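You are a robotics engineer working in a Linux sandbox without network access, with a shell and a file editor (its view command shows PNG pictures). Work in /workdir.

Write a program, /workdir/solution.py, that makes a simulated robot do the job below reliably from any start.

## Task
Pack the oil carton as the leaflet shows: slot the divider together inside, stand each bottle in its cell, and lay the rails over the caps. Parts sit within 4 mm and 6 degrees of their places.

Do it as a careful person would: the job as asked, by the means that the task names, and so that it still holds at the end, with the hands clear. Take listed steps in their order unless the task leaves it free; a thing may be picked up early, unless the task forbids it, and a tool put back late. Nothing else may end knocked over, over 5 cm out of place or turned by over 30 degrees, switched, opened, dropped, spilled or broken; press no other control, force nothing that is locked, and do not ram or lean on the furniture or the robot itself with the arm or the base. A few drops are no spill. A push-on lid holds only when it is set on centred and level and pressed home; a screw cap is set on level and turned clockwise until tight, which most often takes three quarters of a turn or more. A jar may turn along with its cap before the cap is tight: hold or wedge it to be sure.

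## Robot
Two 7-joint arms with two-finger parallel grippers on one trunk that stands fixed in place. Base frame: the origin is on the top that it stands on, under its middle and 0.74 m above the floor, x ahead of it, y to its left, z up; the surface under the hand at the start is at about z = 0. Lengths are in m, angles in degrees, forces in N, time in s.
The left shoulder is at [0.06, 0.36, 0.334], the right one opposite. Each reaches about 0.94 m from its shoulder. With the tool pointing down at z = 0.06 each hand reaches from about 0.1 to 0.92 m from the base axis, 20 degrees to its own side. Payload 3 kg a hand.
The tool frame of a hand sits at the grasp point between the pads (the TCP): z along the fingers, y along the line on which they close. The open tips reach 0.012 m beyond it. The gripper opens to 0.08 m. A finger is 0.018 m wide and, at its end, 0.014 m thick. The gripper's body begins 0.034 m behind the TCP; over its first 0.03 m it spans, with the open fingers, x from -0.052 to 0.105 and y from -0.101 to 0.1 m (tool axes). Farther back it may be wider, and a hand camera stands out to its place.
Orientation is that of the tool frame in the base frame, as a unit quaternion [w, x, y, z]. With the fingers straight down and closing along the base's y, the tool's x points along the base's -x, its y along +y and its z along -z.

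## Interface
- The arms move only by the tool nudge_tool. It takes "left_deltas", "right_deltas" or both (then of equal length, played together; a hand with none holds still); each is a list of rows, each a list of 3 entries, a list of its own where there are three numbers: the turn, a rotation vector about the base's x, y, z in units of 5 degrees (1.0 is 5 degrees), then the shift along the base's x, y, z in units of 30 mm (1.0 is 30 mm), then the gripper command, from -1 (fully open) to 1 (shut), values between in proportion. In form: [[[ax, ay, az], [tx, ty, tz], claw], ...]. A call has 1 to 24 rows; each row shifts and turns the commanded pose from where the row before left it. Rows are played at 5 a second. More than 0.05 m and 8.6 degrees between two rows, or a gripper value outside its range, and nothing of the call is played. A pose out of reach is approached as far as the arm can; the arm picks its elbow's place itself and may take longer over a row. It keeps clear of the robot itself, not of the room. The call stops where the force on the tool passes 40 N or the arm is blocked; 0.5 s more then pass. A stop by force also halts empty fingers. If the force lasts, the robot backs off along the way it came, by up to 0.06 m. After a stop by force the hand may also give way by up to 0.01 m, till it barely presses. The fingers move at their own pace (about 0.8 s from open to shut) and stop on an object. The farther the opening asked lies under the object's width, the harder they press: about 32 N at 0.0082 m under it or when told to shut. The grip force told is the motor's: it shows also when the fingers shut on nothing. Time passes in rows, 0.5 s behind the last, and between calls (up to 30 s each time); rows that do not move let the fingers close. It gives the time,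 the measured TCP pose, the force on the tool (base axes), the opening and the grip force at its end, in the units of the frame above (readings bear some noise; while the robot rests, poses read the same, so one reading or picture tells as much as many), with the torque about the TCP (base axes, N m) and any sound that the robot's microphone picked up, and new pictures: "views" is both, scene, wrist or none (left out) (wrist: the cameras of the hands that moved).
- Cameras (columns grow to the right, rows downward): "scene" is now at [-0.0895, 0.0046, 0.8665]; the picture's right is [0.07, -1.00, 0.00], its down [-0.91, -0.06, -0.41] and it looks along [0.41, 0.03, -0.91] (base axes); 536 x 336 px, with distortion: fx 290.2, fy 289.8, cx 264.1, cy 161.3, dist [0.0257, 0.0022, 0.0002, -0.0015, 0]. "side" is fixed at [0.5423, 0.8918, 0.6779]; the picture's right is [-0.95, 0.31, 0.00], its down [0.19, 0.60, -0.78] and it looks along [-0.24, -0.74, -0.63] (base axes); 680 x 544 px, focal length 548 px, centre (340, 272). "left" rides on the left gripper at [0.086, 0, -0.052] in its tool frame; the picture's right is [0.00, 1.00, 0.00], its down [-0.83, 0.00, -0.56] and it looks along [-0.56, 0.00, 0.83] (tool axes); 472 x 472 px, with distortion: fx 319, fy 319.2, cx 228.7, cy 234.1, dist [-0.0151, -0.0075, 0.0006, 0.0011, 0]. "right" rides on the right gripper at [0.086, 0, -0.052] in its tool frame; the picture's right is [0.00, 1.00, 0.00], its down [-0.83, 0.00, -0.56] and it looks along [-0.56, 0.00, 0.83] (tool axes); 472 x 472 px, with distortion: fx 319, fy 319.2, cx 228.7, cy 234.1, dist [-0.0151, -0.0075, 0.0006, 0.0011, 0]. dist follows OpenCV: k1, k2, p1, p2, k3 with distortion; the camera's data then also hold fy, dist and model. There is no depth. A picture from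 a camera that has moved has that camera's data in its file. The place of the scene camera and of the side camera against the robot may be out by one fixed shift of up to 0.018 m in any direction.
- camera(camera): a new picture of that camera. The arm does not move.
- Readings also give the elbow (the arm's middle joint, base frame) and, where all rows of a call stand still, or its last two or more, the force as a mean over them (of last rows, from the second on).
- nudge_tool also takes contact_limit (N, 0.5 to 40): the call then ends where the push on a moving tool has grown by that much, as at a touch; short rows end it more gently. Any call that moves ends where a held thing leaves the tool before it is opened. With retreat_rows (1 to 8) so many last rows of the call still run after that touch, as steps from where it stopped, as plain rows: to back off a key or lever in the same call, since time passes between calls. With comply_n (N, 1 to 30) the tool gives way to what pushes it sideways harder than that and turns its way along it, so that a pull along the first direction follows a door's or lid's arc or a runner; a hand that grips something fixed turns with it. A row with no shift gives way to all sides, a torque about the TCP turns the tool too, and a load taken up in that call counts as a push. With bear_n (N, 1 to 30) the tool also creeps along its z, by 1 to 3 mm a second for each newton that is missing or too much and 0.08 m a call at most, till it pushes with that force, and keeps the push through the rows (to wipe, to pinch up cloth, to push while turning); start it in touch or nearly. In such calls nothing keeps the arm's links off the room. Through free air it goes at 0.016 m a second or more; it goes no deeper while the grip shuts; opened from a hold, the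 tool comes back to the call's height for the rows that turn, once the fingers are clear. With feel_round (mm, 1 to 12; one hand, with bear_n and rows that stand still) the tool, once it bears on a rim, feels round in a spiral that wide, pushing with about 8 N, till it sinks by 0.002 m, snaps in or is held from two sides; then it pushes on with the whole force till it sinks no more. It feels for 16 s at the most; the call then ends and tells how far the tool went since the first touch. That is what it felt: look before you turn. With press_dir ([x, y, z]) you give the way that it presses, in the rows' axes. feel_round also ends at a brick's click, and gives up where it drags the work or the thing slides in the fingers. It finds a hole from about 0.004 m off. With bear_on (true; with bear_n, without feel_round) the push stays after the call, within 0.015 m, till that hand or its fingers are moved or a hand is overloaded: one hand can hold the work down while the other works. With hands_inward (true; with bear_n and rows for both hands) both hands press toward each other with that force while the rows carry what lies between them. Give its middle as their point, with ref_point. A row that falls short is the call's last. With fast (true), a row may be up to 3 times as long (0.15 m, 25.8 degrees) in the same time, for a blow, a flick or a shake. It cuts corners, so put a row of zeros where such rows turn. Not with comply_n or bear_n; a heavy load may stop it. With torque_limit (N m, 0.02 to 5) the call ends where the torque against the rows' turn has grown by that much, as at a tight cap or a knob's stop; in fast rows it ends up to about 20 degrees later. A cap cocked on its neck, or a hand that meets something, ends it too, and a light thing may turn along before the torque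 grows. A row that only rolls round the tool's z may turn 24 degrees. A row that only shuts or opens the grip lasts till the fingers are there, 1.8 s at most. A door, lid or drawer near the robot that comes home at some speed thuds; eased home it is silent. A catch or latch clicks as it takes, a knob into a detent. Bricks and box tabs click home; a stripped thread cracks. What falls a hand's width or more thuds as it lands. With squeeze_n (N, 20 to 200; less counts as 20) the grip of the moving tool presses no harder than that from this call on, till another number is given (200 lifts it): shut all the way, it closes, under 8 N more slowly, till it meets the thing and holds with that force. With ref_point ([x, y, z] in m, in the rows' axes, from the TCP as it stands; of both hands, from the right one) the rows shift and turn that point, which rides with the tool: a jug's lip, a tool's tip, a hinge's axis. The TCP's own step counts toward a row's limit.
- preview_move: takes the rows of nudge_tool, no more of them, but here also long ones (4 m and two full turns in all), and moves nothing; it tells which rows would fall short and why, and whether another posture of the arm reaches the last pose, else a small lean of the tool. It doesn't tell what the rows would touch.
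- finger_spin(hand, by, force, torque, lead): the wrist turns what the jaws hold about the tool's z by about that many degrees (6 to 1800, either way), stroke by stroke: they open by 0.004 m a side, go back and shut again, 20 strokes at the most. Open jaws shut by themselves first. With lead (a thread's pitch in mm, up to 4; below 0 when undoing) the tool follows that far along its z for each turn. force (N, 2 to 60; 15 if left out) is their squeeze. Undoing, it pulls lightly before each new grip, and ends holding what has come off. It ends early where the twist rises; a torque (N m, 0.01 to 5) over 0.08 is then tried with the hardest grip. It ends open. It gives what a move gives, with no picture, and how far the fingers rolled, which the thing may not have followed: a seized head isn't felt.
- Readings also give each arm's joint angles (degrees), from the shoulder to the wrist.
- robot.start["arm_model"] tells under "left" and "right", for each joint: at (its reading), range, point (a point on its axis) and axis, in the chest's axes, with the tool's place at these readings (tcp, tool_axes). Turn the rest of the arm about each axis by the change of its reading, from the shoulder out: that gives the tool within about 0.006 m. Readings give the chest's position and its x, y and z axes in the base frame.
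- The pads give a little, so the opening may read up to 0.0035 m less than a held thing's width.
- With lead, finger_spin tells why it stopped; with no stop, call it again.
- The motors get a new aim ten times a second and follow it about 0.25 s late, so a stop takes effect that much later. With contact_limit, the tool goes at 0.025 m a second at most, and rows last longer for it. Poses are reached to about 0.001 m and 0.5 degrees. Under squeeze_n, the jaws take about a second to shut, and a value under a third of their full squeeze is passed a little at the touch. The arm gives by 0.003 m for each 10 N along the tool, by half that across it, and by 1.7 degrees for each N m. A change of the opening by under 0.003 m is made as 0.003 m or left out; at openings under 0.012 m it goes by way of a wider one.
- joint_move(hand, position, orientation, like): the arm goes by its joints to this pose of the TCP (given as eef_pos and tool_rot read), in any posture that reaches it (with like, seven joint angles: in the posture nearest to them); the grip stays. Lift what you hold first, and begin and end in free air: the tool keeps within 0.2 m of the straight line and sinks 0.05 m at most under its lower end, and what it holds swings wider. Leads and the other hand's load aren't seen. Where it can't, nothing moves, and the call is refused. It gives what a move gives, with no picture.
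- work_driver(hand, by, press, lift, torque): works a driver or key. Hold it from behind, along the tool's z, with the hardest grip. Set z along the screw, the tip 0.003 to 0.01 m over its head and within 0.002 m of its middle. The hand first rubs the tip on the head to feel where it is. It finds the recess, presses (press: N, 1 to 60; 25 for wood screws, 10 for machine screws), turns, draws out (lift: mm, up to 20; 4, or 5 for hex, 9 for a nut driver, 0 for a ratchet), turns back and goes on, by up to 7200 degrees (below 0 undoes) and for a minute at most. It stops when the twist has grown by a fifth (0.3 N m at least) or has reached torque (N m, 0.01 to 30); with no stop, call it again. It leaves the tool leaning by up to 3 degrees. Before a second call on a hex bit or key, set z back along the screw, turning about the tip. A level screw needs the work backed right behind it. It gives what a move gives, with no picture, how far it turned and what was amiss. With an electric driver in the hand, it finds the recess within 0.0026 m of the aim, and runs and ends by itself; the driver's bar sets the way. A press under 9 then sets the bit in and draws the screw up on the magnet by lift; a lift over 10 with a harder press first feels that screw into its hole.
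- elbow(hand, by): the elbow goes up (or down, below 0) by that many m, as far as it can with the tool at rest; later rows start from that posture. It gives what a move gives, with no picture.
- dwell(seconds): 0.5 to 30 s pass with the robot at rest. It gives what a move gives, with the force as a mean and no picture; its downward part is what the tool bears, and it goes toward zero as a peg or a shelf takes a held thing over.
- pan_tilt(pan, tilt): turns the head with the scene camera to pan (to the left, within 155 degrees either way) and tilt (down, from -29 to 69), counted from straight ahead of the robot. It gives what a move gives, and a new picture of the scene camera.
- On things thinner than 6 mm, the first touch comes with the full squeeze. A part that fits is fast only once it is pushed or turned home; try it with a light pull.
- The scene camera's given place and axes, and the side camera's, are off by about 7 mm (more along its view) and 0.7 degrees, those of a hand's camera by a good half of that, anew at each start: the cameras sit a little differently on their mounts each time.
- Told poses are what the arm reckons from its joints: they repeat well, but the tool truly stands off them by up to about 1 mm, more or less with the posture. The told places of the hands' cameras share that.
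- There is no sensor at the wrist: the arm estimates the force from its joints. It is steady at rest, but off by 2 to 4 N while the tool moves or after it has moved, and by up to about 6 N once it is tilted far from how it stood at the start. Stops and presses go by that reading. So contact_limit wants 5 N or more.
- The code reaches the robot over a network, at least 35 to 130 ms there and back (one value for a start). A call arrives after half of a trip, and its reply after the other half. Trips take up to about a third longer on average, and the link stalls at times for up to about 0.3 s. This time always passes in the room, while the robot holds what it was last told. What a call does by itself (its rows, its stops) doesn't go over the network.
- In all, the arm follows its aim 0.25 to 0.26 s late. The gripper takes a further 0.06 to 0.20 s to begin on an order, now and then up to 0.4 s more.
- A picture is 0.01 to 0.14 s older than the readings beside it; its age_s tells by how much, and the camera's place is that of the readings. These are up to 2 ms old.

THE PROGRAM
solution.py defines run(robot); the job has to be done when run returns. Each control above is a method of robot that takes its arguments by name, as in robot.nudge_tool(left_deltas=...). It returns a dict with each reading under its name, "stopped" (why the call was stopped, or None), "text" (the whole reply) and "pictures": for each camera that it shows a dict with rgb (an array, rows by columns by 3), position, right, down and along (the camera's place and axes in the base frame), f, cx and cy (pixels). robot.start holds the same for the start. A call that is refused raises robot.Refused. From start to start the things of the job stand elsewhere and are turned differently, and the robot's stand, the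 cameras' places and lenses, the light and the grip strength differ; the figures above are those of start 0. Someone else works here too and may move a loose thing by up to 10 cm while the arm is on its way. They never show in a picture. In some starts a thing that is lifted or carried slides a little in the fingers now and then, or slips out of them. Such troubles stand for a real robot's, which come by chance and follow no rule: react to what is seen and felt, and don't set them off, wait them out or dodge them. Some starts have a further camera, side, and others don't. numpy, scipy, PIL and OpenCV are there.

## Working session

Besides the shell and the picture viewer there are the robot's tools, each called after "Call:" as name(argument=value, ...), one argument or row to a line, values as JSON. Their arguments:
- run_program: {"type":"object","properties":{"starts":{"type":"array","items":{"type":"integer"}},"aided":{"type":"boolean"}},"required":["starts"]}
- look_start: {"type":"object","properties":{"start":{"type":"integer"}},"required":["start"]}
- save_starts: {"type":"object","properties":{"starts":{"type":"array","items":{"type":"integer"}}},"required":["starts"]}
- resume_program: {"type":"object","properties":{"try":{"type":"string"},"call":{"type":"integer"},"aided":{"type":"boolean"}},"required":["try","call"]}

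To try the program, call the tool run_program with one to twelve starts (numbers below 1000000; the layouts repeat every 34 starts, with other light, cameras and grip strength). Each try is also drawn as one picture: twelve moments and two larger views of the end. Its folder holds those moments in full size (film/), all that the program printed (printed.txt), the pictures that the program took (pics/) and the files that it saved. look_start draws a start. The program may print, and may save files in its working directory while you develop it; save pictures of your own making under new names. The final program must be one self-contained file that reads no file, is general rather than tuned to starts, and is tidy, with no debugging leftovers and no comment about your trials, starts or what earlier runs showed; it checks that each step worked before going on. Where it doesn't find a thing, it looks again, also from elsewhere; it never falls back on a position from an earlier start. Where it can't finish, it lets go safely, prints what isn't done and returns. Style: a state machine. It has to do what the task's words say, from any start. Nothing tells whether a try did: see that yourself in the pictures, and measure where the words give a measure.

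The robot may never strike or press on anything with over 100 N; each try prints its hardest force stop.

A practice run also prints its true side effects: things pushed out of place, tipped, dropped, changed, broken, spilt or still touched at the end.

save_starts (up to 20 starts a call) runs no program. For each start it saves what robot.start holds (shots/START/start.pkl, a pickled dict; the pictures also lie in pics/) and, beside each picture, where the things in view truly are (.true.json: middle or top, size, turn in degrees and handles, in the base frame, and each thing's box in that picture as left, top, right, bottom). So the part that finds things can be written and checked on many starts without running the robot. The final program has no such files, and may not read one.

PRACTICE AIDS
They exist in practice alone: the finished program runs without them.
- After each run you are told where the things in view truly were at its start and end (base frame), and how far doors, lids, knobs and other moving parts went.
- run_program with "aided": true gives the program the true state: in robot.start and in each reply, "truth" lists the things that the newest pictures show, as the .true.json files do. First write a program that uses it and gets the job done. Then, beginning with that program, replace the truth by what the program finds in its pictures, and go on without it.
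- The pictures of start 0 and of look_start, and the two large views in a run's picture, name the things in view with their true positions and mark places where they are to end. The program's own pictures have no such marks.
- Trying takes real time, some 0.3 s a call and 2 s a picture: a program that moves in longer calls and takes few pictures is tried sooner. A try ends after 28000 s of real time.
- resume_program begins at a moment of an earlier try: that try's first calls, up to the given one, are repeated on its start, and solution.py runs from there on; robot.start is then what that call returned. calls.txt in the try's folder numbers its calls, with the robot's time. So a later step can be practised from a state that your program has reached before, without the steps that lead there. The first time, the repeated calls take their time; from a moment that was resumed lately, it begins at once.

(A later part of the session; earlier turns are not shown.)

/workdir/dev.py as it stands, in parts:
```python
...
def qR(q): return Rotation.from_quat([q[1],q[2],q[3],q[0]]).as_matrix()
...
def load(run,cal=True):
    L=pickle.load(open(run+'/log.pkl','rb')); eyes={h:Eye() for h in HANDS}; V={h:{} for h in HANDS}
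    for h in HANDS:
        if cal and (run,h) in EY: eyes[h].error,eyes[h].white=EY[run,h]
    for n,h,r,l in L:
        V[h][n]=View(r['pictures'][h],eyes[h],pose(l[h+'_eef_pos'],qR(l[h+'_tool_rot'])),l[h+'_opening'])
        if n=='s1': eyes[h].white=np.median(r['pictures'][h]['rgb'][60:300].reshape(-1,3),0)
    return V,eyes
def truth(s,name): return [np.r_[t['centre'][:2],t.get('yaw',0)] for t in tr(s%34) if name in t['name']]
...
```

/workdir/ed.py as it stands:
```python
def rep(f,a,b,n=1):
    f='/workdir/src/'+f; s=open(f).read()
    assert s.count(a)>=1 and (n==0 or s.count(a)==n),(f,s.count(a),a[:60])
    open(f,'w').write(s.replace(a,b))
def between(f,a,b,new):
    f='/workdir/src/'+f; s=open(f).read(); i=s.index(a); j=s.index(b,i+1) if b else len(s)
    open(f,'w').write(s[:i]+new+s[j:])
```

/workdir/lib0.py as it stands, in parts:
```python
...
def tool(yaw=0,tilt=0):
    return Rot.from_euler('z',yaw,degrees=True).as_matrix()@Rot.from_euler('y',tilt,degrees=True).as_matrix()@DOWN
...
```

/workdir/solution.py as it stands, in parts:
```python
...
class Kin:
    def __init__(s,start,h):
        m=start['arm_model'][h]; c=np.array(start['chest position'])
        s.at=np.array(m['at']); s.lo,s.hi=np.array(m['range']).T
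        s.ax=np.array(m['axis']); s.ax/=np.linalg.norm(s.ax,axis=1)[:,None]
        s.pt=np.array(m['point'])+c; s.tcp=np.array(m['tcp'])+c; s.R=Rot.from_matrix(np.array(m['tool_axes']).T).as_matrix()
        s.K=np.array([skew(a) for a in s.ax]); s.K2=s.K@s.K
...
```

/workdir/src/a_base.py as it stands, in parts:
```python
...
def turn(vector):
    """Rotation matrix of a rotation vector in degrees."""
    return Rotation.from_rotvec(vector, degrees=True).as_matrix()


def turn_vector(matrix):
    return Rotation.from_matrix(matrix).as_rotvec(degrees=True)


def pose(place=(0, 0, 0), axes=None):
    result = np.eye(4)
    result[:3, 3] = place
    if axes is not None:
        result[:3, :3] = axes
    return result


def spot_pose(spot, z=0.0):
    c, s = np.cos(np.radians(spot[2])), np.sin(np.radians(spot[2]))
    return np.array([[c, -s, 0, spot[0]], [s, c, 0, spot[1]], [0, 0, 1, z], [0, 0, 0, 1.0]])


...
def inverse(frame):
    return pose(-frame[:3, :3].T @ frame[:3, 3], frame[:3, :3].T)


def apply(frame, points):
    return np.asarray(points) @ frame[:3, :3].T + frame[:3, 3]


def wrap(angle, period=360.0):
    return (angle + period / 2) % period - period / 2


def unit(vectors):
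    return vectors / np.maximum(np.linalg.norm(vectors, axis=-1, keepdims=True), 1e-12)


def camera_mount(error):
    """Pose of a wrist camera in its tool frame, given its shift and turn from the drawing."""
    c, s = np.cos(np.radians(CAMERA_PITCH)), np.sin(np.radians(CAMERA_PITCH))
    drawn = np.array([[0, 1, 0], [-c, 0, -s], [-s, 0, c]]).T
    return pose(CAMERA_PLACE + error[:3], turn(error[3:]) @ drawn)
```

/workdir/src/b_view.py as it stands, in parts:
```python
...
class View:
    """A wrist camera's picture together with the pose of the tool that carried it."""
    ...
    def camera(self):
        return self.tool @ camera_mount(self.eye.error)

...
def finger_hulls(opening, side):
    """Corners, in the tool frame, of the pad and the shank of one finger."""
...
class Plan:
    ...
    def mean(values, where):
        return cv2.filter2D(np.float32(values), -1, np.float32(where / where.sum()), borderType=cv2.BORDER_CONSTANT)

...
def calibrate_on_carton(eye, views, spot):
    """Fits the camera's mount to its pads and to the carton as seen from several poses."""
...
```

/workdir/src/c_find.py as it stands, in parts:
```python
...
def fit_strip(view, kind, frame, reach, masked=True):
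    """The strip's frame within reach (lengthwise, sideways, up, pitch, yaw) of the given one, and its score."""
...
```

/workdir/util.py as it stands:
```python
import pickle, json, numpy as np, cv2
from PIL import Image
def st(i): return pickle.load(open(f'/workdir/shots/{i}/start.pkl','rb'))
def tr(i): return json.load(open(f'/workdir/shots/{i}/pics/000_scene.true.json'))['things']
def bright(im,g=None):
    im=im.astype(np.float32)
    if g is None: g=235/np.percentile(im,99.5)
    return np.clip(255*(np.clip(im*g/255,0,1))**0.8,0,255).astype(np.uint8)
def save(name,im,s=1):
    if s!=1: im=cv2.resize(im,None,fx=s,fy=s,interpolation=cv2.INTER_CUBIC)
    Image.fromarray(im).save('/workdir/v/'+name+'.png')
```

```bash
cd /workdir && cat > t3.py <<'E'
from dev import *
for s in (40,46):
    L=pickle.load(open(f'runs/005_start{s}/log.pkl','rb'))
    for n,h,r,l in L:
        if h!='left': continue
        p=r['pictures'][h]; cam=pose(p['position'],np.c_[p['right'],p['down'],p['along']]); T=pose(l[h+'_eef_pos'],qR(l[h+'_tool_rot'])); T2=cam@inverse(camera_mount(np.zeros(6)))
        print(s,n,(T2[:3,3]-T[:3,3])*1000,np.round(turn_vector(T[:3,:3].T@T2[:3,:3])*100),p.get('age_s'))
np.set_printoptions(precision=7)
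print({k:v for k,v in p.items() if k!='rgb'}); print({k:v for k,v in l.items() if k not in('pictures','text') and 'right' not in k}); print(r.keys())
E
python t3.py
```

```text
40 s0 [0.7  0.2  0.54] [  2.  -6. -12.] 0.098
40 s1 [0.96 0.25 0.58] [-9.  2. -7.] 0.078
40 s2 [0.66 0.72 0.08] [9. 2. 2.] 0.082
40 c0 [0.75 0.39 0.73] [ 4. -6. -6.] 0.092
40 c1 [1.28 0.19 0.32] [ -2.  15. -13.] 0.09
40 rack [ 0.84 -0.31  0.53] [ 2. -4.  3.] 0.073
40 pre4 [0.59 0.37 1.28] [-6. -2. -5.] 0.092
40 near4 [0.89 0.02 0.5 ] [ -8. -19.  -5.] 0.076
40 grip4 [0.79 0.49 0.41] [ -9.  -4. -10.] 0.099
40 up4 [1.1  0.49 0.22] [ -5.  -5. -13.] 0.085
40 down4 [1.09 0.26 0.67] [ -0. -13.  -2.] 0.077
40 pre0 [0.98 0.27 0.65] [ 6. -5.  6.] 0.096
40 near0 [0.34 0.79 0.01] [ -7. -10. -12.] 0.084
40 grip0 [0.93 0.13 0.71] [-5.  2. -8.] 0.1
40 up0 [ 0.93 -0.03  0.25] [ -6.  -8. -11.] 0.073
40 down0 [ 0.89 -0.01  0.3 ] [-0. -3. -8.] 0.069
46 s0 [ 0.97 -0.48  0.28] [14. -8.  8.] 0.106
46 s1 [ 0.74 -0.4   0.35] [ 2. -7.  6.] 0.108
46 s2 [ 0.95 -0.6   0.56] [0. 5. 9.] 0.124
46 c0 [ 0.92 -0.28  0.23] [-4. -5. -5.] 0.107
46 c1 [ 1.02 -0.32  0.66] [-6.  4. -4.] 0.103
46 rack [ 1.36 -0.35  0.73] [ -0. -12.   3.] 0.099
46 pre4 [ 0.8  -0.45  0.57] [ 0.  1. -5.] 0.099
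46 near4 [ 0.74 -0.31  0.67] [13. -4.  8.] 0.123
46 grip4 [ 0.95 -0.55  0.78] [ 1. -4. -2.] 0.122
46 up4 [ 0.88 -0.15  0.74] [-3.  1.  8.] 0.129
46 down4 [ 0.8 -0.3  0.6] [ -1. -13.   3.] 0.118
46 pre0 [ 0.84 -0.57  0.54] [ 3. -5. -2.] 0.108
46 near0 [ 0.84 -0.52  0.62] [  2. -15.   6.] 0.098
46 grip0 [ 0.85 -0.56  0.66] [ 4. -6. -3.] 0.106
46 up0 [ 0.95 -0.26  0.66] [ 4. -6. -3.] 0.106
46 down0 [ 0.95 -0.26  0.66] [ 4. -6. -3.] 0.129
{'position': array([0.2369, 0.3567, 0.2347]), 'right': array([ 0.3251,  0.9457, -0.0004]), 'down': array([ 0.7801, -0.268 ,  0.5653]), 'along': array([ 0.5345, -0.1841, -0.8249]), 'f': 319.0, 'cx': 228.7, 'cy': 234.1, 'fy': 319.2, 'dist': array([-0.0151, -0.0075,  0.0006,  0.0011,  0.    ]), 'model': 'radial', 'age_s': 0.129}
{'stopped': None, 'time': 51.5, 'left_eef_pos': [0.3178, 0.3288, 0.1823], 'left_tool_rot': [0.001, 0.165, 0.986, 0.0], 'left_ft_force': [0.1, 1.0, 0.3], 'left_ft_torque': [-0.06, -0.07, -0.03], 'left_opening': 0.0, 'left_grasp_force': 19.6, 'left_joint angles': [-43.7, -72.3, 68.3, 173.9, 66.7, 74.6, -56.7], 'left_elbow': [-0.0979, 0.103, 0.459], 'left hand out of reach, approached as far as the arm can': "row 1 (row 1: the arm would meet the robot's body; short by 0.019 m and 0.0 degrees)", "left joints allow a turn about the tool's z of": [150.0, 0.0], 'chest position': [0.0001, -0.0001, 0.3338], 'chest axes': [[1.0, 0.0, 0.0], [0.0, 1.0, 0.0], [0.0, 0.0, 1.0]], 'truth': [{'name': 'oil carton', 'centre': [0.264, 0.17, 0.038], 'size': [0.213, 0.152, 0.076], 'yaw': -90.0, 'tilt': 0, 'foot_top_z': [0.0, 0.076]}, {'name': 'short strip', 'centre': [0.319, 0.33, 0.039], 'size': [0.144, 0.003, 0.062], 'yaw': 161.0, 'tilt': 0, 'foot_top_z': [0.008, 0.07]}, {'name': 'short strip', 'centre': [0.33, 0.363, 0.039], 'size': [0.144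, 0.003, 0.062], 'yaw': 161.0, 'tilt': 0, 'foot_top_z': [0.008, 0.07]}, {'name': 'short strip', 'centre': [0.342, 0.396, 0.039], 'size': [0.144, 0.003, 0.062], 'yaw': 161.0, 'tilt': 0, 'foot_top_z': [0.008, 0.07]}, {'name': 'long strip', 'centre': [0.353, 0.429, 0.039], 'size': [0.205, 0.003, 0.062], 'yaw': 161.0, 'tilt': 0, 'foot_top_z': [0.008, 0.07]}, {'name': 'long strip', 'centre': [0.364, 0.463, 0.039], 'size': [0.205, 0.003, 0.062], 'yaw': 161.0, 'tilt': 0, 'foot_top_z': [0.008, 0.07]}, {'name': 'blue oil bottle', 'centre': [0.285, 0.017, 0.048], 'size': [0.04, 0.04, 0.095], 'yaw': -145.0, 'tilt': 0, 'foot_top_z': [0.0, 0.095]}, {'name': 'green oil bottle', 'centre': [0.124, 0.133, 0.048], 'size': [0.04, 0.04, 0.095], 'yaw': -94.0, 'tilt': 0, 'foot_top_z': [0.0, 0.095]}, {'name': 'green oil bottle', 'centre': [0.399, 0.081, 0.048], 'size': [0.04, 0.04, 0.095], 'yaw': 60.0, 'tilt': 0, 'foot_top_z': [0.0, 0.095]}, {'name': 'blue oil bottle', 'centre': [0.428, 0.23, 0.048], 'size': [0.04, 0.04, 0.095], 'yaw': -149.0, 'tilt': 0, 'foot_top_z': [0.0, 0.095]}, {'name': 'orange oil bottle', 'centre': [0.074, -0.082, 0.048], 'size': [0.04, 0.04, 0.095], 'yaw': -110.0, 'tilt': 0, 'foot_top_z': [0.0, 0.095]}, {'name': 'orange oil bottle', 'centre': [0.285, -0.064, 0.048], 'size': [0.04, 0.04, 0.095], 'yaw': -163.0, 'tilt': 0, 'foot_top_z': [0.0, 0.095]}, {'name': 'orange oil bottle', 'centre': [0.178, -0.031, 0.048], 'size': [0.04, 0.04, 0.095], 'yaw': 71.0, 'tilt': 0, 'foot_top_z': [0.0, 0.095]}, {'name': 'orange oil bottle', 'centre': [0.529, -0.123, 0.048], 'size': [0.04, 0.04, 0.095], 'yaw': -31.0, 'tilt': 0, 'foot_top_z': [0.0, 0.095]}, {'name': 'blue oil bottle', 'centre': [0.512, -0.206, 0.048], 'size': [0.04, 0.04, 0.095], 'yaw': 138.0, 'tilt': 0, 'foot_top_z': [0.0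, 0.095]}, {'name': 'green oil bottle', 'centre': [0.243, -0.133, 0.048], 'size': [0.04, 0.04, 0.095], 'yaw': 112.0, 'tilt': 0, 'foot_top_z': [0.0, 0.095]}]}
dict_keys(['stopped', 'text', 'taken', 'truth', 'pictures'])
```

```bash
cd /workdir && cat > t3.py <<'E'
from dev import *
res={m:[] for m in (0,.5,1)}; nui={m:[] for m in res}
for s in S:
    run=f'runs/005_start{s}'; L=[a for a in pickle.load(open(run+'/log.pkl','rb')) if a[1]=='left']; h='left'
    T1={};T2={}
    for n,h,r,l in L:
        p=r['pictures'][h]; T1[n]=pose(l[h+'_eef_pos'],qR(l[h+'_tool_rot'])); T2[n]=pose(p['position'],Rotation.from_matrix(np.c_[p['right'],p['down'],p['along']]).as_matrix())@inverse(camera_mount(np.zeros(6)))
    off=np.mean([T2[n][:3,3]-T1[n][:3,3] for n in T1],0)
    for m in res:
        V,eyes=load(run); V=V[h]
        for n in V: V[n].tool=pose(T1[n][:3,3]*(1-m)+m*(T2[n][:3,3]-off),T1[n][:3,:3]@turn(m*turn_vector(T1[n][:3,:3].T@T2[n][:3,:3])))
        f=calibrate_on_carton(eyes[h],[V[k] for k in ('s2','s1','c0','c1') if k in V],truth(s,'carton')[0]); nui[m].append(f.x[9:])
        T=np.array(sorted(truth(s,'strip'),key=lambda t:t[1])); T[:,2]=wrap(T[:,2],180)
        for i in (4,0):
            if f'grip{i}' not in V: continue
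            k=RACK_ORDER[i]; f,sc=fit_strip(V[f'pre{i}'],k,spot_pose(T[i],.008),(.006,.004,0,0,1))
            f2,sc2=fit_strip(V[f'near{i}'],k,f,(.003,.002,0,0,1))
            v=V[f'grip{i}']; g=f.copy(); t=apply(inverse(v.tool),f[:3,3]); g[:3,3]-=t[1]*v.tool[:3,1]
            f3,sc3=fit_strip(v,k,g,(.003,.001,.002,0,1),False)
            res[m].append(np.r_[(inverse(f)@f2)[:2,3]*1000,(inverse(g)@f3)[:3,3]*1000,sc3])
for m in res: print(m,np.mean(res[m],0),np.std(res[m],0),np.std(np.concatenate(nui[m]))*1000)
print(np.array(res[1]))
E
python t3.py
```

```text
0 [ 0.1   0.02  0.17 -0.01  0.26  0.7 ] [0.38 0.29 0.45 0.28 0.41 0.14] 0.12321733136626455
0.5 [ 0.08  0.03  0.18 -0.02  0.25  0.7 ] [0.3  0.22 0.43 0.28 0.39 0.14] 0.1255483389658881
1 [ 0.06  0.05  0.2  -0.04  0.25  0.7 ] [0.36 0.27 0.5  0.3  0.38 0.14] 0.14999812123431905
[[ 0.19 -0.09  0.07 -0.26  0.31  0.78]
 [ 0.13 -0.61  0.47  0.26  0.44  0.48]
 [ 0.01 -0.39  0.97 -0.22  1.12  0.74]
 [ 0.45  0.09  0.72  0.14 -0.12  0.46]
 [ 0.57  0.26  0.94 -0.21 -0.19  0.72]
 [-0.27 -0.04 -0.54  0.08 -0.13  0.54]
 [-0.22  0.17  0.82 -0.25  0.75  0.79]
 [-0.29  0.04  0.19 -0.09  0.    0.74]
 [-0.73  0.53 -0.41  0.08  0.31  0.83]
 [ 0.69 -0.   -0.57 -0.18  0.94  0.57]
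 [ 0.41 -0.13  0.3   0.87 -0.25  0.93]
 [-0.02  0.35  0.09 -0.26 -0.06  0.81]
 [-0.2   0.26  0.11  0.09  0.13  0.52]
 [-0.11  0.    0.51 -0.26  0.31  0.8 ]
 [ 0.21 -0.04 -0.28 -0.48  0.06  0.84]
 [-0.16  0.18 -0.44 -0.09  0.44  0.69]
 [ 0.4   0.35  0.51  0.13  0.13  0.64]]
```

```bash
cd /workdir
cat > src/d_arm.py <<'E'

# ---------------------------------------------------------------- the arms

class Chain:
    """Kinematics of one arm, for many postures at once."""

    EASY = np.array([0, 0, 0, 120, 0, 70, -45.0])
    STIFFNESS = np.array([0.3, 0.3, 1.0, 0.0, 0.5, 0.2, 0.02]) / 60 ** 2

    def __init__(self, start, hand):
        model = start["arm_model"][hand]
        chest = pose(start["chest position"], np.array(start["chest axes"]).T)
        self.at = np.array(model["at"])
        self.low, self.high = np.array(model["range"]).T
        self.points = apply(chest, model["point"])
        self.axes = unit(np.array(model["axis"])) @ chest[:3, :3].T
        self.tool = chest @ pose(model["tcp"], Rotation.from_matrix(np.array(model["tool_axes"]).T).as_matrix())
        self.shoulder = self.points[0]
        self.cross = np.cross(np.eye(3), self.axes[:, None])

    def forward(self, joints):
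        """Tool poses, and a point on and the direction of every joint's axis."""
        angles = np.radians(np.atleast_2d(joints) - self.at)[..., None, None]
        turns = np.eye(3) + np.sin(angles) * self.cross + (1 - np.cos(angles)) * (self.cross @ self.cross)
        link = np.tile(np.eye(4), (len(turns), 1, 1))
        points, axes = np.zeros((2, len(turns), 7, 3))
        for i in range(7):
            points[:, i] = link[:, :3, :3] @ self.points[i] + link[:, :3, 3]
            axes[:, i] = link[:, :3, :3] @ self.axes[i]
            link[:, :3, :3] = link[:, :3, :3] @ turns[:, i]
            link[:, :3, 3] = points[:, i] - link[:, :3, :3] @ self.points[i]
        return link @ self.tool, points, axes

    def overrun(self, joints, margin):
        return np.maximum(0, joints - self.high + margin) - np.maximum(0, self.low + margin - joints)

    def strain(self, joints):
        """Cost of a posture: far from the easy one, or near the joints' limits."""
        return (self.STIFFNESS * (joints - self.EASY) ** 2 + (self.overrun(joints, 15) / 10) ** 2).sum(-1)

    def solve(self, goals, seed=None, swing=0.0):
        """Postures for the goal poses, and whether they reach them. swing leans the elbow sideways."""
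        wanted = self.EASY + (0, 0, swing, 0, 0, 0, 0)
        if seed is None:
            seed = np.tile(wanted, (len(goals), 1))
            wrist = goals[:, :3, 3] - 0.21 * goals[:, :3, 2] - self.shoulder
            bearing = -np.degrees(np.arctan2(wrist[:, 1], wrist[:, 0]))
            yaw = np.degrees(np.arctan2(-goals[:, 0, 1], goals[:, 1, 1]))
            seed[:, 0], seed[:, 6] = bearing - swing, wrap(yaw + bearing - wanted[6]) + wanted[6]
        joints, miss = np.array(seed, float), np.zeros(len(goals))
        busy = np.arange(len(goals))
        for _ in range(40):
            q = joints[busy]
            tools, points, axes = self.forward(q)
            twist = Rotation.from_matrix(goals[busy, :3, :3] @ tools[:, :3, :3].swapaxes(1, 2)).as_rotvec()
            error = np.c_[goals[busy, :3, 3] - tools[:, :3, 3], 0.3 * twist]
            slopes = np.radians(np.concatenate([np.cross(axes, tools[:, None, :3, 3] - points), 0.3 * axes], 2))
            over = self.overrun(q, 12)
            weights = self.STIFFNESS + 0.02 * (over != 0) + 3e-4
            pull = 1e6 * slopes @ error[..., None] - (self.STIFFNESS * (q - wanted) + 0.02 * over)[..., None]
            step = np.linalg.solve(1e6 * slopes @ slopes.swapaxes(1, 2) + weights[..., None] * np.eye(7), pull)[..., 0]
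            size = np.abs(step).max(1)
            joints[busy] += step * np.minimum(1, 15 / np.maximum(size, 1e-9))[:, None]
            miss[busy] = np.linalg.norm(error, axis=1)
            busy = busy[size > 0.1]
            if not len(busy):
                break
        return joints, (miss < 0.002) & ~self.overrun(joints, 2).any(1)

    def balls(self, joints):
        """Tool poses, and balls (centres, radii) that cover the shoulder and the links."""
        tools, points, axes = self.forward(joints)
        shoulder, elbow, wrist = points[:, 1], points[:, 3], points[:, 4]
        forearm = wrist + axes[:, 4] * ((elbow - wrist) * axes[:, 4]).sum(1, keepdims=True)
        balls = [(shoulder + k * axes[:, 1], 0.068) for k in (-0.06, 0.06)]
        balls += [(shoulder + k * (points[:, 2] - shoulder), 0.065) for k in (0.3, 0.55, 0.8)]
        balls += [(elbow + k * axes[:, 3], 0.068) for k in (-0.045, 0.045)]
        balls += [(forearm + k * (wrist - forearm), 0.063) for k in (0.2, 0.4, 0.6, 0.8)]
        balls += [(wrist + k * axes[:, 5], 0.06) for k in (-0.06, 0.0, 0.06)]
        balls += [(tools[:, :3, 3] - k * tools[:, :3, 2], 0.05) for k in (0.15, 0.2, 0.25)]
        return tools, np.stack([centre for centre, _ in balls], 1), np.array([radius for _, radius in balls])


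class Arm:
    """One arm with its gripper and camera."""

    def __init__(self, robot, name):
        self.robot, self.name = robot, name
        self.side = 1 if name == "left" else -1
        self.chain = Chain(robot.start, name)
        self.eye = Eye()
        self.camera_offsets = []
        self.claw = -1.0
        self.read(robot.start)

    def read(self, reply):
        w, x, y, z = reply[f"{self.name}_tool_rot"]
        self.tool = pose(reply[f"{self.name}_eef_pos"], Rotation.from_quat([x, y, z, w]).as_matrix())
        self.joints = np.array(reply[f"{self.name}_joint angles"])
        self.opening = reply[f"{self.name}_opening"]
        self.stopped = reply.get("stopped")

    def is_at(self, goal, within=0.004):
        return (np.linalg.norm(goal[:3, 3] - self.tool[:3, 3]) < within
                and np.linalg.norm(turn_vector(goal[:3, :3] @ self.tool[:3, :3].T)) < 2)

    def play(self, rows, **options):
        for first in range(0, len(rows), 24):
            self.read(self.robot.nudge_tool(**{f"{self.name}_deltas": rows[first:first + 24]}, **options))
            if self.stopped:
                break

    def slide(self, *goals, step=0.025, opening=None, **options):
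        """Moves along straight lines through the goal poses; tells whether the last was reached."""
        if opening is not None:
            self.claw = 1 - 2 * opening / FULL_OPENING
        rows = []
        for start, goal in zip((self.tool,) + goals, goals):
            shift, twist = goal[:3, 3] - start[:3, 3], turn_vector(goal[:3, :3] @ start[:3, :3].T)
            count = int(max(np.linalg.norm(shift) / step, np.linalg.norm(twist) / 6)) + 1
            rows += [[(twist / count / 5).tolist(), (shift / count / 0.03).tolist(), self.claw]] * count
        self.play(rows, **options)
        return not self.stopped and self.is_at(goals[-1])

    def grip(self, opening, **options):
        self.claw = 1 - 2 * opening / FULL_OPENING
        self.play([[[0.0] * 3, [0.0] * 3, self.claw]] * 2, **options)

    def swing(self, joints):
        """Goes by the joints to a posture; tells whether its pose was reached."""
        goal = self.chain.forward(joints)[0][0]
        x, y, z, w = Rotation.from_matrix(goal[:3, :3]).as_quat().tolist()
        try:
            self.read(self.robot.joint_move(hand=self.name, position=goal[:3, 3].tolist(),
                                            orientation=[w, x, y, z], like=joints.tolist()))
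        except self.robot.Refused:
            return False
        return self.is_at(goal, 0.008)

    def look(self):
        """A new picture. The camera's told pose is a second reading of the tool's; the two are averaged."""
        picture = self.robot.camera(camera=self.name)["pictures"][self.name]
        axes = Rotation.from_matrix(np.c_[picture["right"], picture["down"], picture["along"]]).as_matrix()
        told = pose(picture["position"], axes) @ inverse(camera_mount(np.zeros(6)))
        self.camera_offsets.append(told[:3, 3] - self.tool[:3, 3])
        shift = self.camera_offsets[-1] - np.mean(self.camera_offsets, axis=0)
        twist = turn_vector(told[:3, :3] @ self.tool[:3, :3].T)
        self.tool = pose(self.tool[:3, 3] + shift / 2, turn(twist / 2) @ self.tool[:3, :3])
        return View(picture, self.eye, self.tool, self.opening)

E
cat > src/e_plan.py <<'E'

# ---------------------------------------------------------------- keeping clear

@dataclass
class Block:
    """A box about the origin of a frame, or a cylinder round its z if rounded."""
    frame: np.ndarray
    size: tuple
    rounded: bool = False
    margin: float = 0.003

    def distance(self, points):
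        x, y, z = np.abs(apply(inverse(self.frame), points)).T
        half = np.array(self.size) / 2
        gaps = np.stack([np.hypot(x, y) - half[0], z - half[2]] if self.rounded else [x - half[0], y - half[1], z - half[2]])
        return np.linalg.norm(np.maximum(gaps, 0), axis=0) + np.minimum(gaps.max(0), 0) - self.margin

    def bounds(self):
        reach = np.abs(self.frame[:3, :3]) @ self.size / 2
        return self.frame[:3, 3] - reach, self.frame[:3, 3] + reach


def standing(frame, size, at=(0, 0, 0), **options):
    """A block that stands on the point at of a frame."""
    return Block(frame @ pose(np.add(at, (0, 0, size[2] / 2))), size, **options)


def lattice(xs, ys, zs):
    return np.array(list(itertools.product(xs, ys, zs)))


def hand_points(opening):
    """Points on the gripper's body, camera and fingers, in the tool frame."""
    across = np.linspace(-0.1, 0.1, 15)
    return np.vstack([lattice((-0.021, 0, 0.021), across, (-0.034,)),
                      lattice((-0.026, 0.026), across[::2], (-0.07, -0.105)),
                      lattice((-0.04, -0.053), (-0.018, 0, 0.018), (-0.044, -0.082)),
                      lattice((0.06, 0.08, 0.1), (-0.019, 0, 0.019), (-0.044,)),
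                      lattice((0.113,), (-0.019, 0, 0.019), (-0.06, -0.08)),
                      *(hull for side in (-1, 1) for hull in finger_hulls(opening, side))])


FIXED_BLOCKS = [
    Block(pose((0.3, 0, -0.05)), (1.4, 2.4, 0.1), margin=-0.004),
    Block(pose((0.82, 0, 0.5)), (0.2, 2.4, 1.2), margin=0.0),
    Block(pose((-0.42, 0, 0.5)), (0.2, 2.4, 1.2)),
    standing(pose(), (0.1, 0.1, 0.05), rounded=True, margin=0.008),
    standing(pose((-0.018, 0, 0)), (0.165, 0.058, 0.083), margin=0.008),
    standing(pose((0, 0, 0.08), turn([0, -6.5, 0])), (0.036, 0.036, 0.85), rounded=True, margin=0.02),
] + [block for y in (-0.36, 0.36) for block in (
    standing(pose((0.06, y, 0)), (0.135, 0.135, 0.3), rounded=True, margin=0.012),
    standing(pose((0.02, y, 0)), (0.23, 0.19, 0.025), margin=0.005),
    standing(pose((0.02, y, 0)), (0.22, 0.15, 0.1), margin=0.005))]

ROOMY = 0.03


class Space:
    """Tells how much room one arm has among the blocks and beside the other arm."""

    def __init__(self, arm, other, blocks):
        self.arm, self.blocks = arm, FIXED_BLOCKS + blocks
        tools, centres, radii = other.chain.balls(other.joints)
        hand = apply(tools[0], [(0, -0.06, -0.06), (0, 0.06, -0.06), (0.07, 0, -0.06), (0, 0, -0.02)])
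        self.other = np.vstack([centres[0], hand]), np.r_[radii, [0.06] * len(hand)] + 0.015

    def room(self, joints, carried):
        """Smallest gap in each posture, up to ROOMY, with the given points fixed to the tool."""
        tools, centres, radii = self.arm.chain.balls(joints)
        hand = carried @ tools[:, :3, :3].swapaxes(1, 2) + tools[:, None, :3, 3]
        points = np.concatenate([hand, centres[:, 5:]], 1)
        sizes = np.r_[np.zeros(len(carried)), radii[5:]]
        low, high = points - sizes[:, None] - 0.05, points + sizes[:, None] + 0.05
        lowest, highest = low.min(1), high.max(1)
        gaps = np.full(points.shape[:2], ROOMY)
        for block in self.blocks:
            first, last = block.bounds()
            rows = np.flatnonzero(((lowest < last) & (highest > first)).all(1))
            i, j = np.nonzero(((low[rows] < last) & (high[rows] > first)).all(2))
            gaps[rows[i], j] = np.minimum(gaps[rows[i], j], block.distance(points[rows[i], j]) - sizes[j])
        gaps = gaps.min(1)
        for centre, radius in zip(*self.other):
            rows = np.flatnonzero(((lowest < centre + radius) & (highest > centre - radius)).all(1))
            gaps[rows] = np.minimum(gaps[rows], (np.linalg.norm(points[rows] - centre, axis=2) - sizes).min(1) - radius)
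        outer = np.r_[:len(carried), len(carried) + 6:len(sizes)]
        for k in (0, 1):
            own = np.linalg.norm(points[:, outer] - centres[:, k, None], axis=2) - sizes[outer] - radii[k]
            gaps = np.minimum(gaps, own.min(1))
        return gaps

    def cost(self, joints, carried):
        """Cost of postures; infinite where they would touch something."""
        room = self.room(joints, carried)
        return np.where(room > 0, self.arm.chain.strain(joints) + 3 * np.exp(-np.maximum(room, 0) / 0.005), np.inf)

    def rate(self, stops, carried, swings=(0.0,)):
        """Costs of going through rows of poses, and the postures at the last of them."""
        best, postures = np.full(len(stops[0]), np.inf), np.zeros((len(stops[0]), 7))
        for swing in swings:
            total, joints = np.zeros(len(best)), None
            for goals, points in zip(stops, carried):
                alive = np.flatnonzero(np.isfinite(total))
                if not len(alive):
                    break
                solved, reached = self.arm.chain.solve(goals[alive], None if joints is None else joints[alive], swing)
                joints = np.zeros_like(postures)
                joints[alive] = solved
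                total[alive[~reached]] = np.inf
                if reached.any():
                    total[alive[reached]] += self.cost(solved[reached], points)
            better = total < best
            best[better], postures[better] = total[better], joints[better]
        return best, postures

    def raised(self, joints, z):
        """A posture like the given one, at an easy distance from the shoulder and at least at height z."""
        tool = self.arm.chain.forward(joints)[0][0]
        out = (tool[:3, 3] - self.arm.chain.shoulder) * (1, 1, 0)
        place = self.arm.chain.shoulder * (1, 1, 0) + unit(out) * np.clip(np.linalg.norm(out), 0.36, 0.55)
        place = (np.clip(place[0], 0.2, 0.48), place[1], max(z, tool[2, 3]))
        solved, reached = self.arm.chain.solve(pose(place, tool[:3, :3])[None], joints[None])
        return solved[0] if reached[0] else joints

    def leg_room(self, start, goal, carried):
        """Room along the straight way in joint space, less where joint_move would not take that way."""
        joints = np.linspace(start, goal, int(np.abs(goal - start).max() / 2.5) + 3)
        places = self.arm.chain.forward(joints)[0][:, :3, 3]
        way = unit(places[-1] - places[0])
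        stray = np.linalg.norm(np.cross(places - places[0], way), axis=1).max()
        sink = places[[0, -1], 2].min() - places[:, 2].min()
        room = self.room(joints, carried)
        steps = np.arange(len(joints))
        allowed = np.minimum(0.008, np.minimum(room[0] + 0.001 * (steps - 2), room[-1] + 0.001 * (steps[::-1] - 2)))
        return min((room - allowed).min(), 0.18 - stray, 0.04 - sink)

    def route(self, goal, carried):
        """Postures to go through to the goal, or None where no way is clear."""
        start = self.arm.joints
        ways = [[goal]]
        for z in (0.28, 0.38):
            first, last = self.raised(start, z), self.raised(goal, z)
            middle = self.raised((first + last) / 2, z)
            ways += [[self.raised((start + goal) / 2, z), goal], [first, goal], [last, goal],
                     [first, last, goal], [first, middle, last, goal]]
        for way in ways:
            if all(self.leg_room(a, b, carried) >= 0 for a, b in zip([start] + way, way)):
                return way
        return None

E
grep -n "c0\|c1\|rack\|s0\|s1" runs/005_start35/solution.py | head -20
```

```text
91:        look(h,c*[1,1,0],0.32,-sg*20,34,'c0')
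92:        look(h,c*[1,1,0],0.32,-sg*140,20,'c1')
96:    look(h,S[2]['centre'],0.28,yaw,34,'rack')
```

```bash
cd /workdir && ls runs/005_start35/pics | head -8; head -8 runs/005_start35/calls.txt | cut -c1-150; df -h /workdir | tail -1; du -sh runs; python -c "
import pickle
L=pickle.load(open('runs/005_start35/log.pkl','rb')); print(L[0][2]['taken'],L[0][2]['text'][:300]); 
from PIL import Image; import numpy as np,glob
f=sorted(glob.glob('runs/005_start35/pics/*right.png')); print(f[:3],[abs(np.array(Image.open(x)).astype(int)-L[0][2]['pictures']['right']['rgb']).max() for x in f[:3]])"
```

```text
000_left.json
000_left.png
000_right.json
000_right.png
000_scene.json
000_scene.png
000_side.json
000_side.png
1 1.4 s nudge_tool
2 2.5 s nudge_tool
3 5.1 s joint_move
4 6.7 s joint_move
5 6.8 s camera
6 9.1 s joint_move
7 9.1 s camera
8 11.4 s joint_move
/dev/vda        252G  1.9G   80G   3% /
359M	runs
 taken
['runs/005_start35/pics/000_right.png', 'runs/005_start35/pics/006_right.png', 'runs/005_start35/pics/008_right.png'] [np.int64(119), np.int64(0), np.int64(126)]
```

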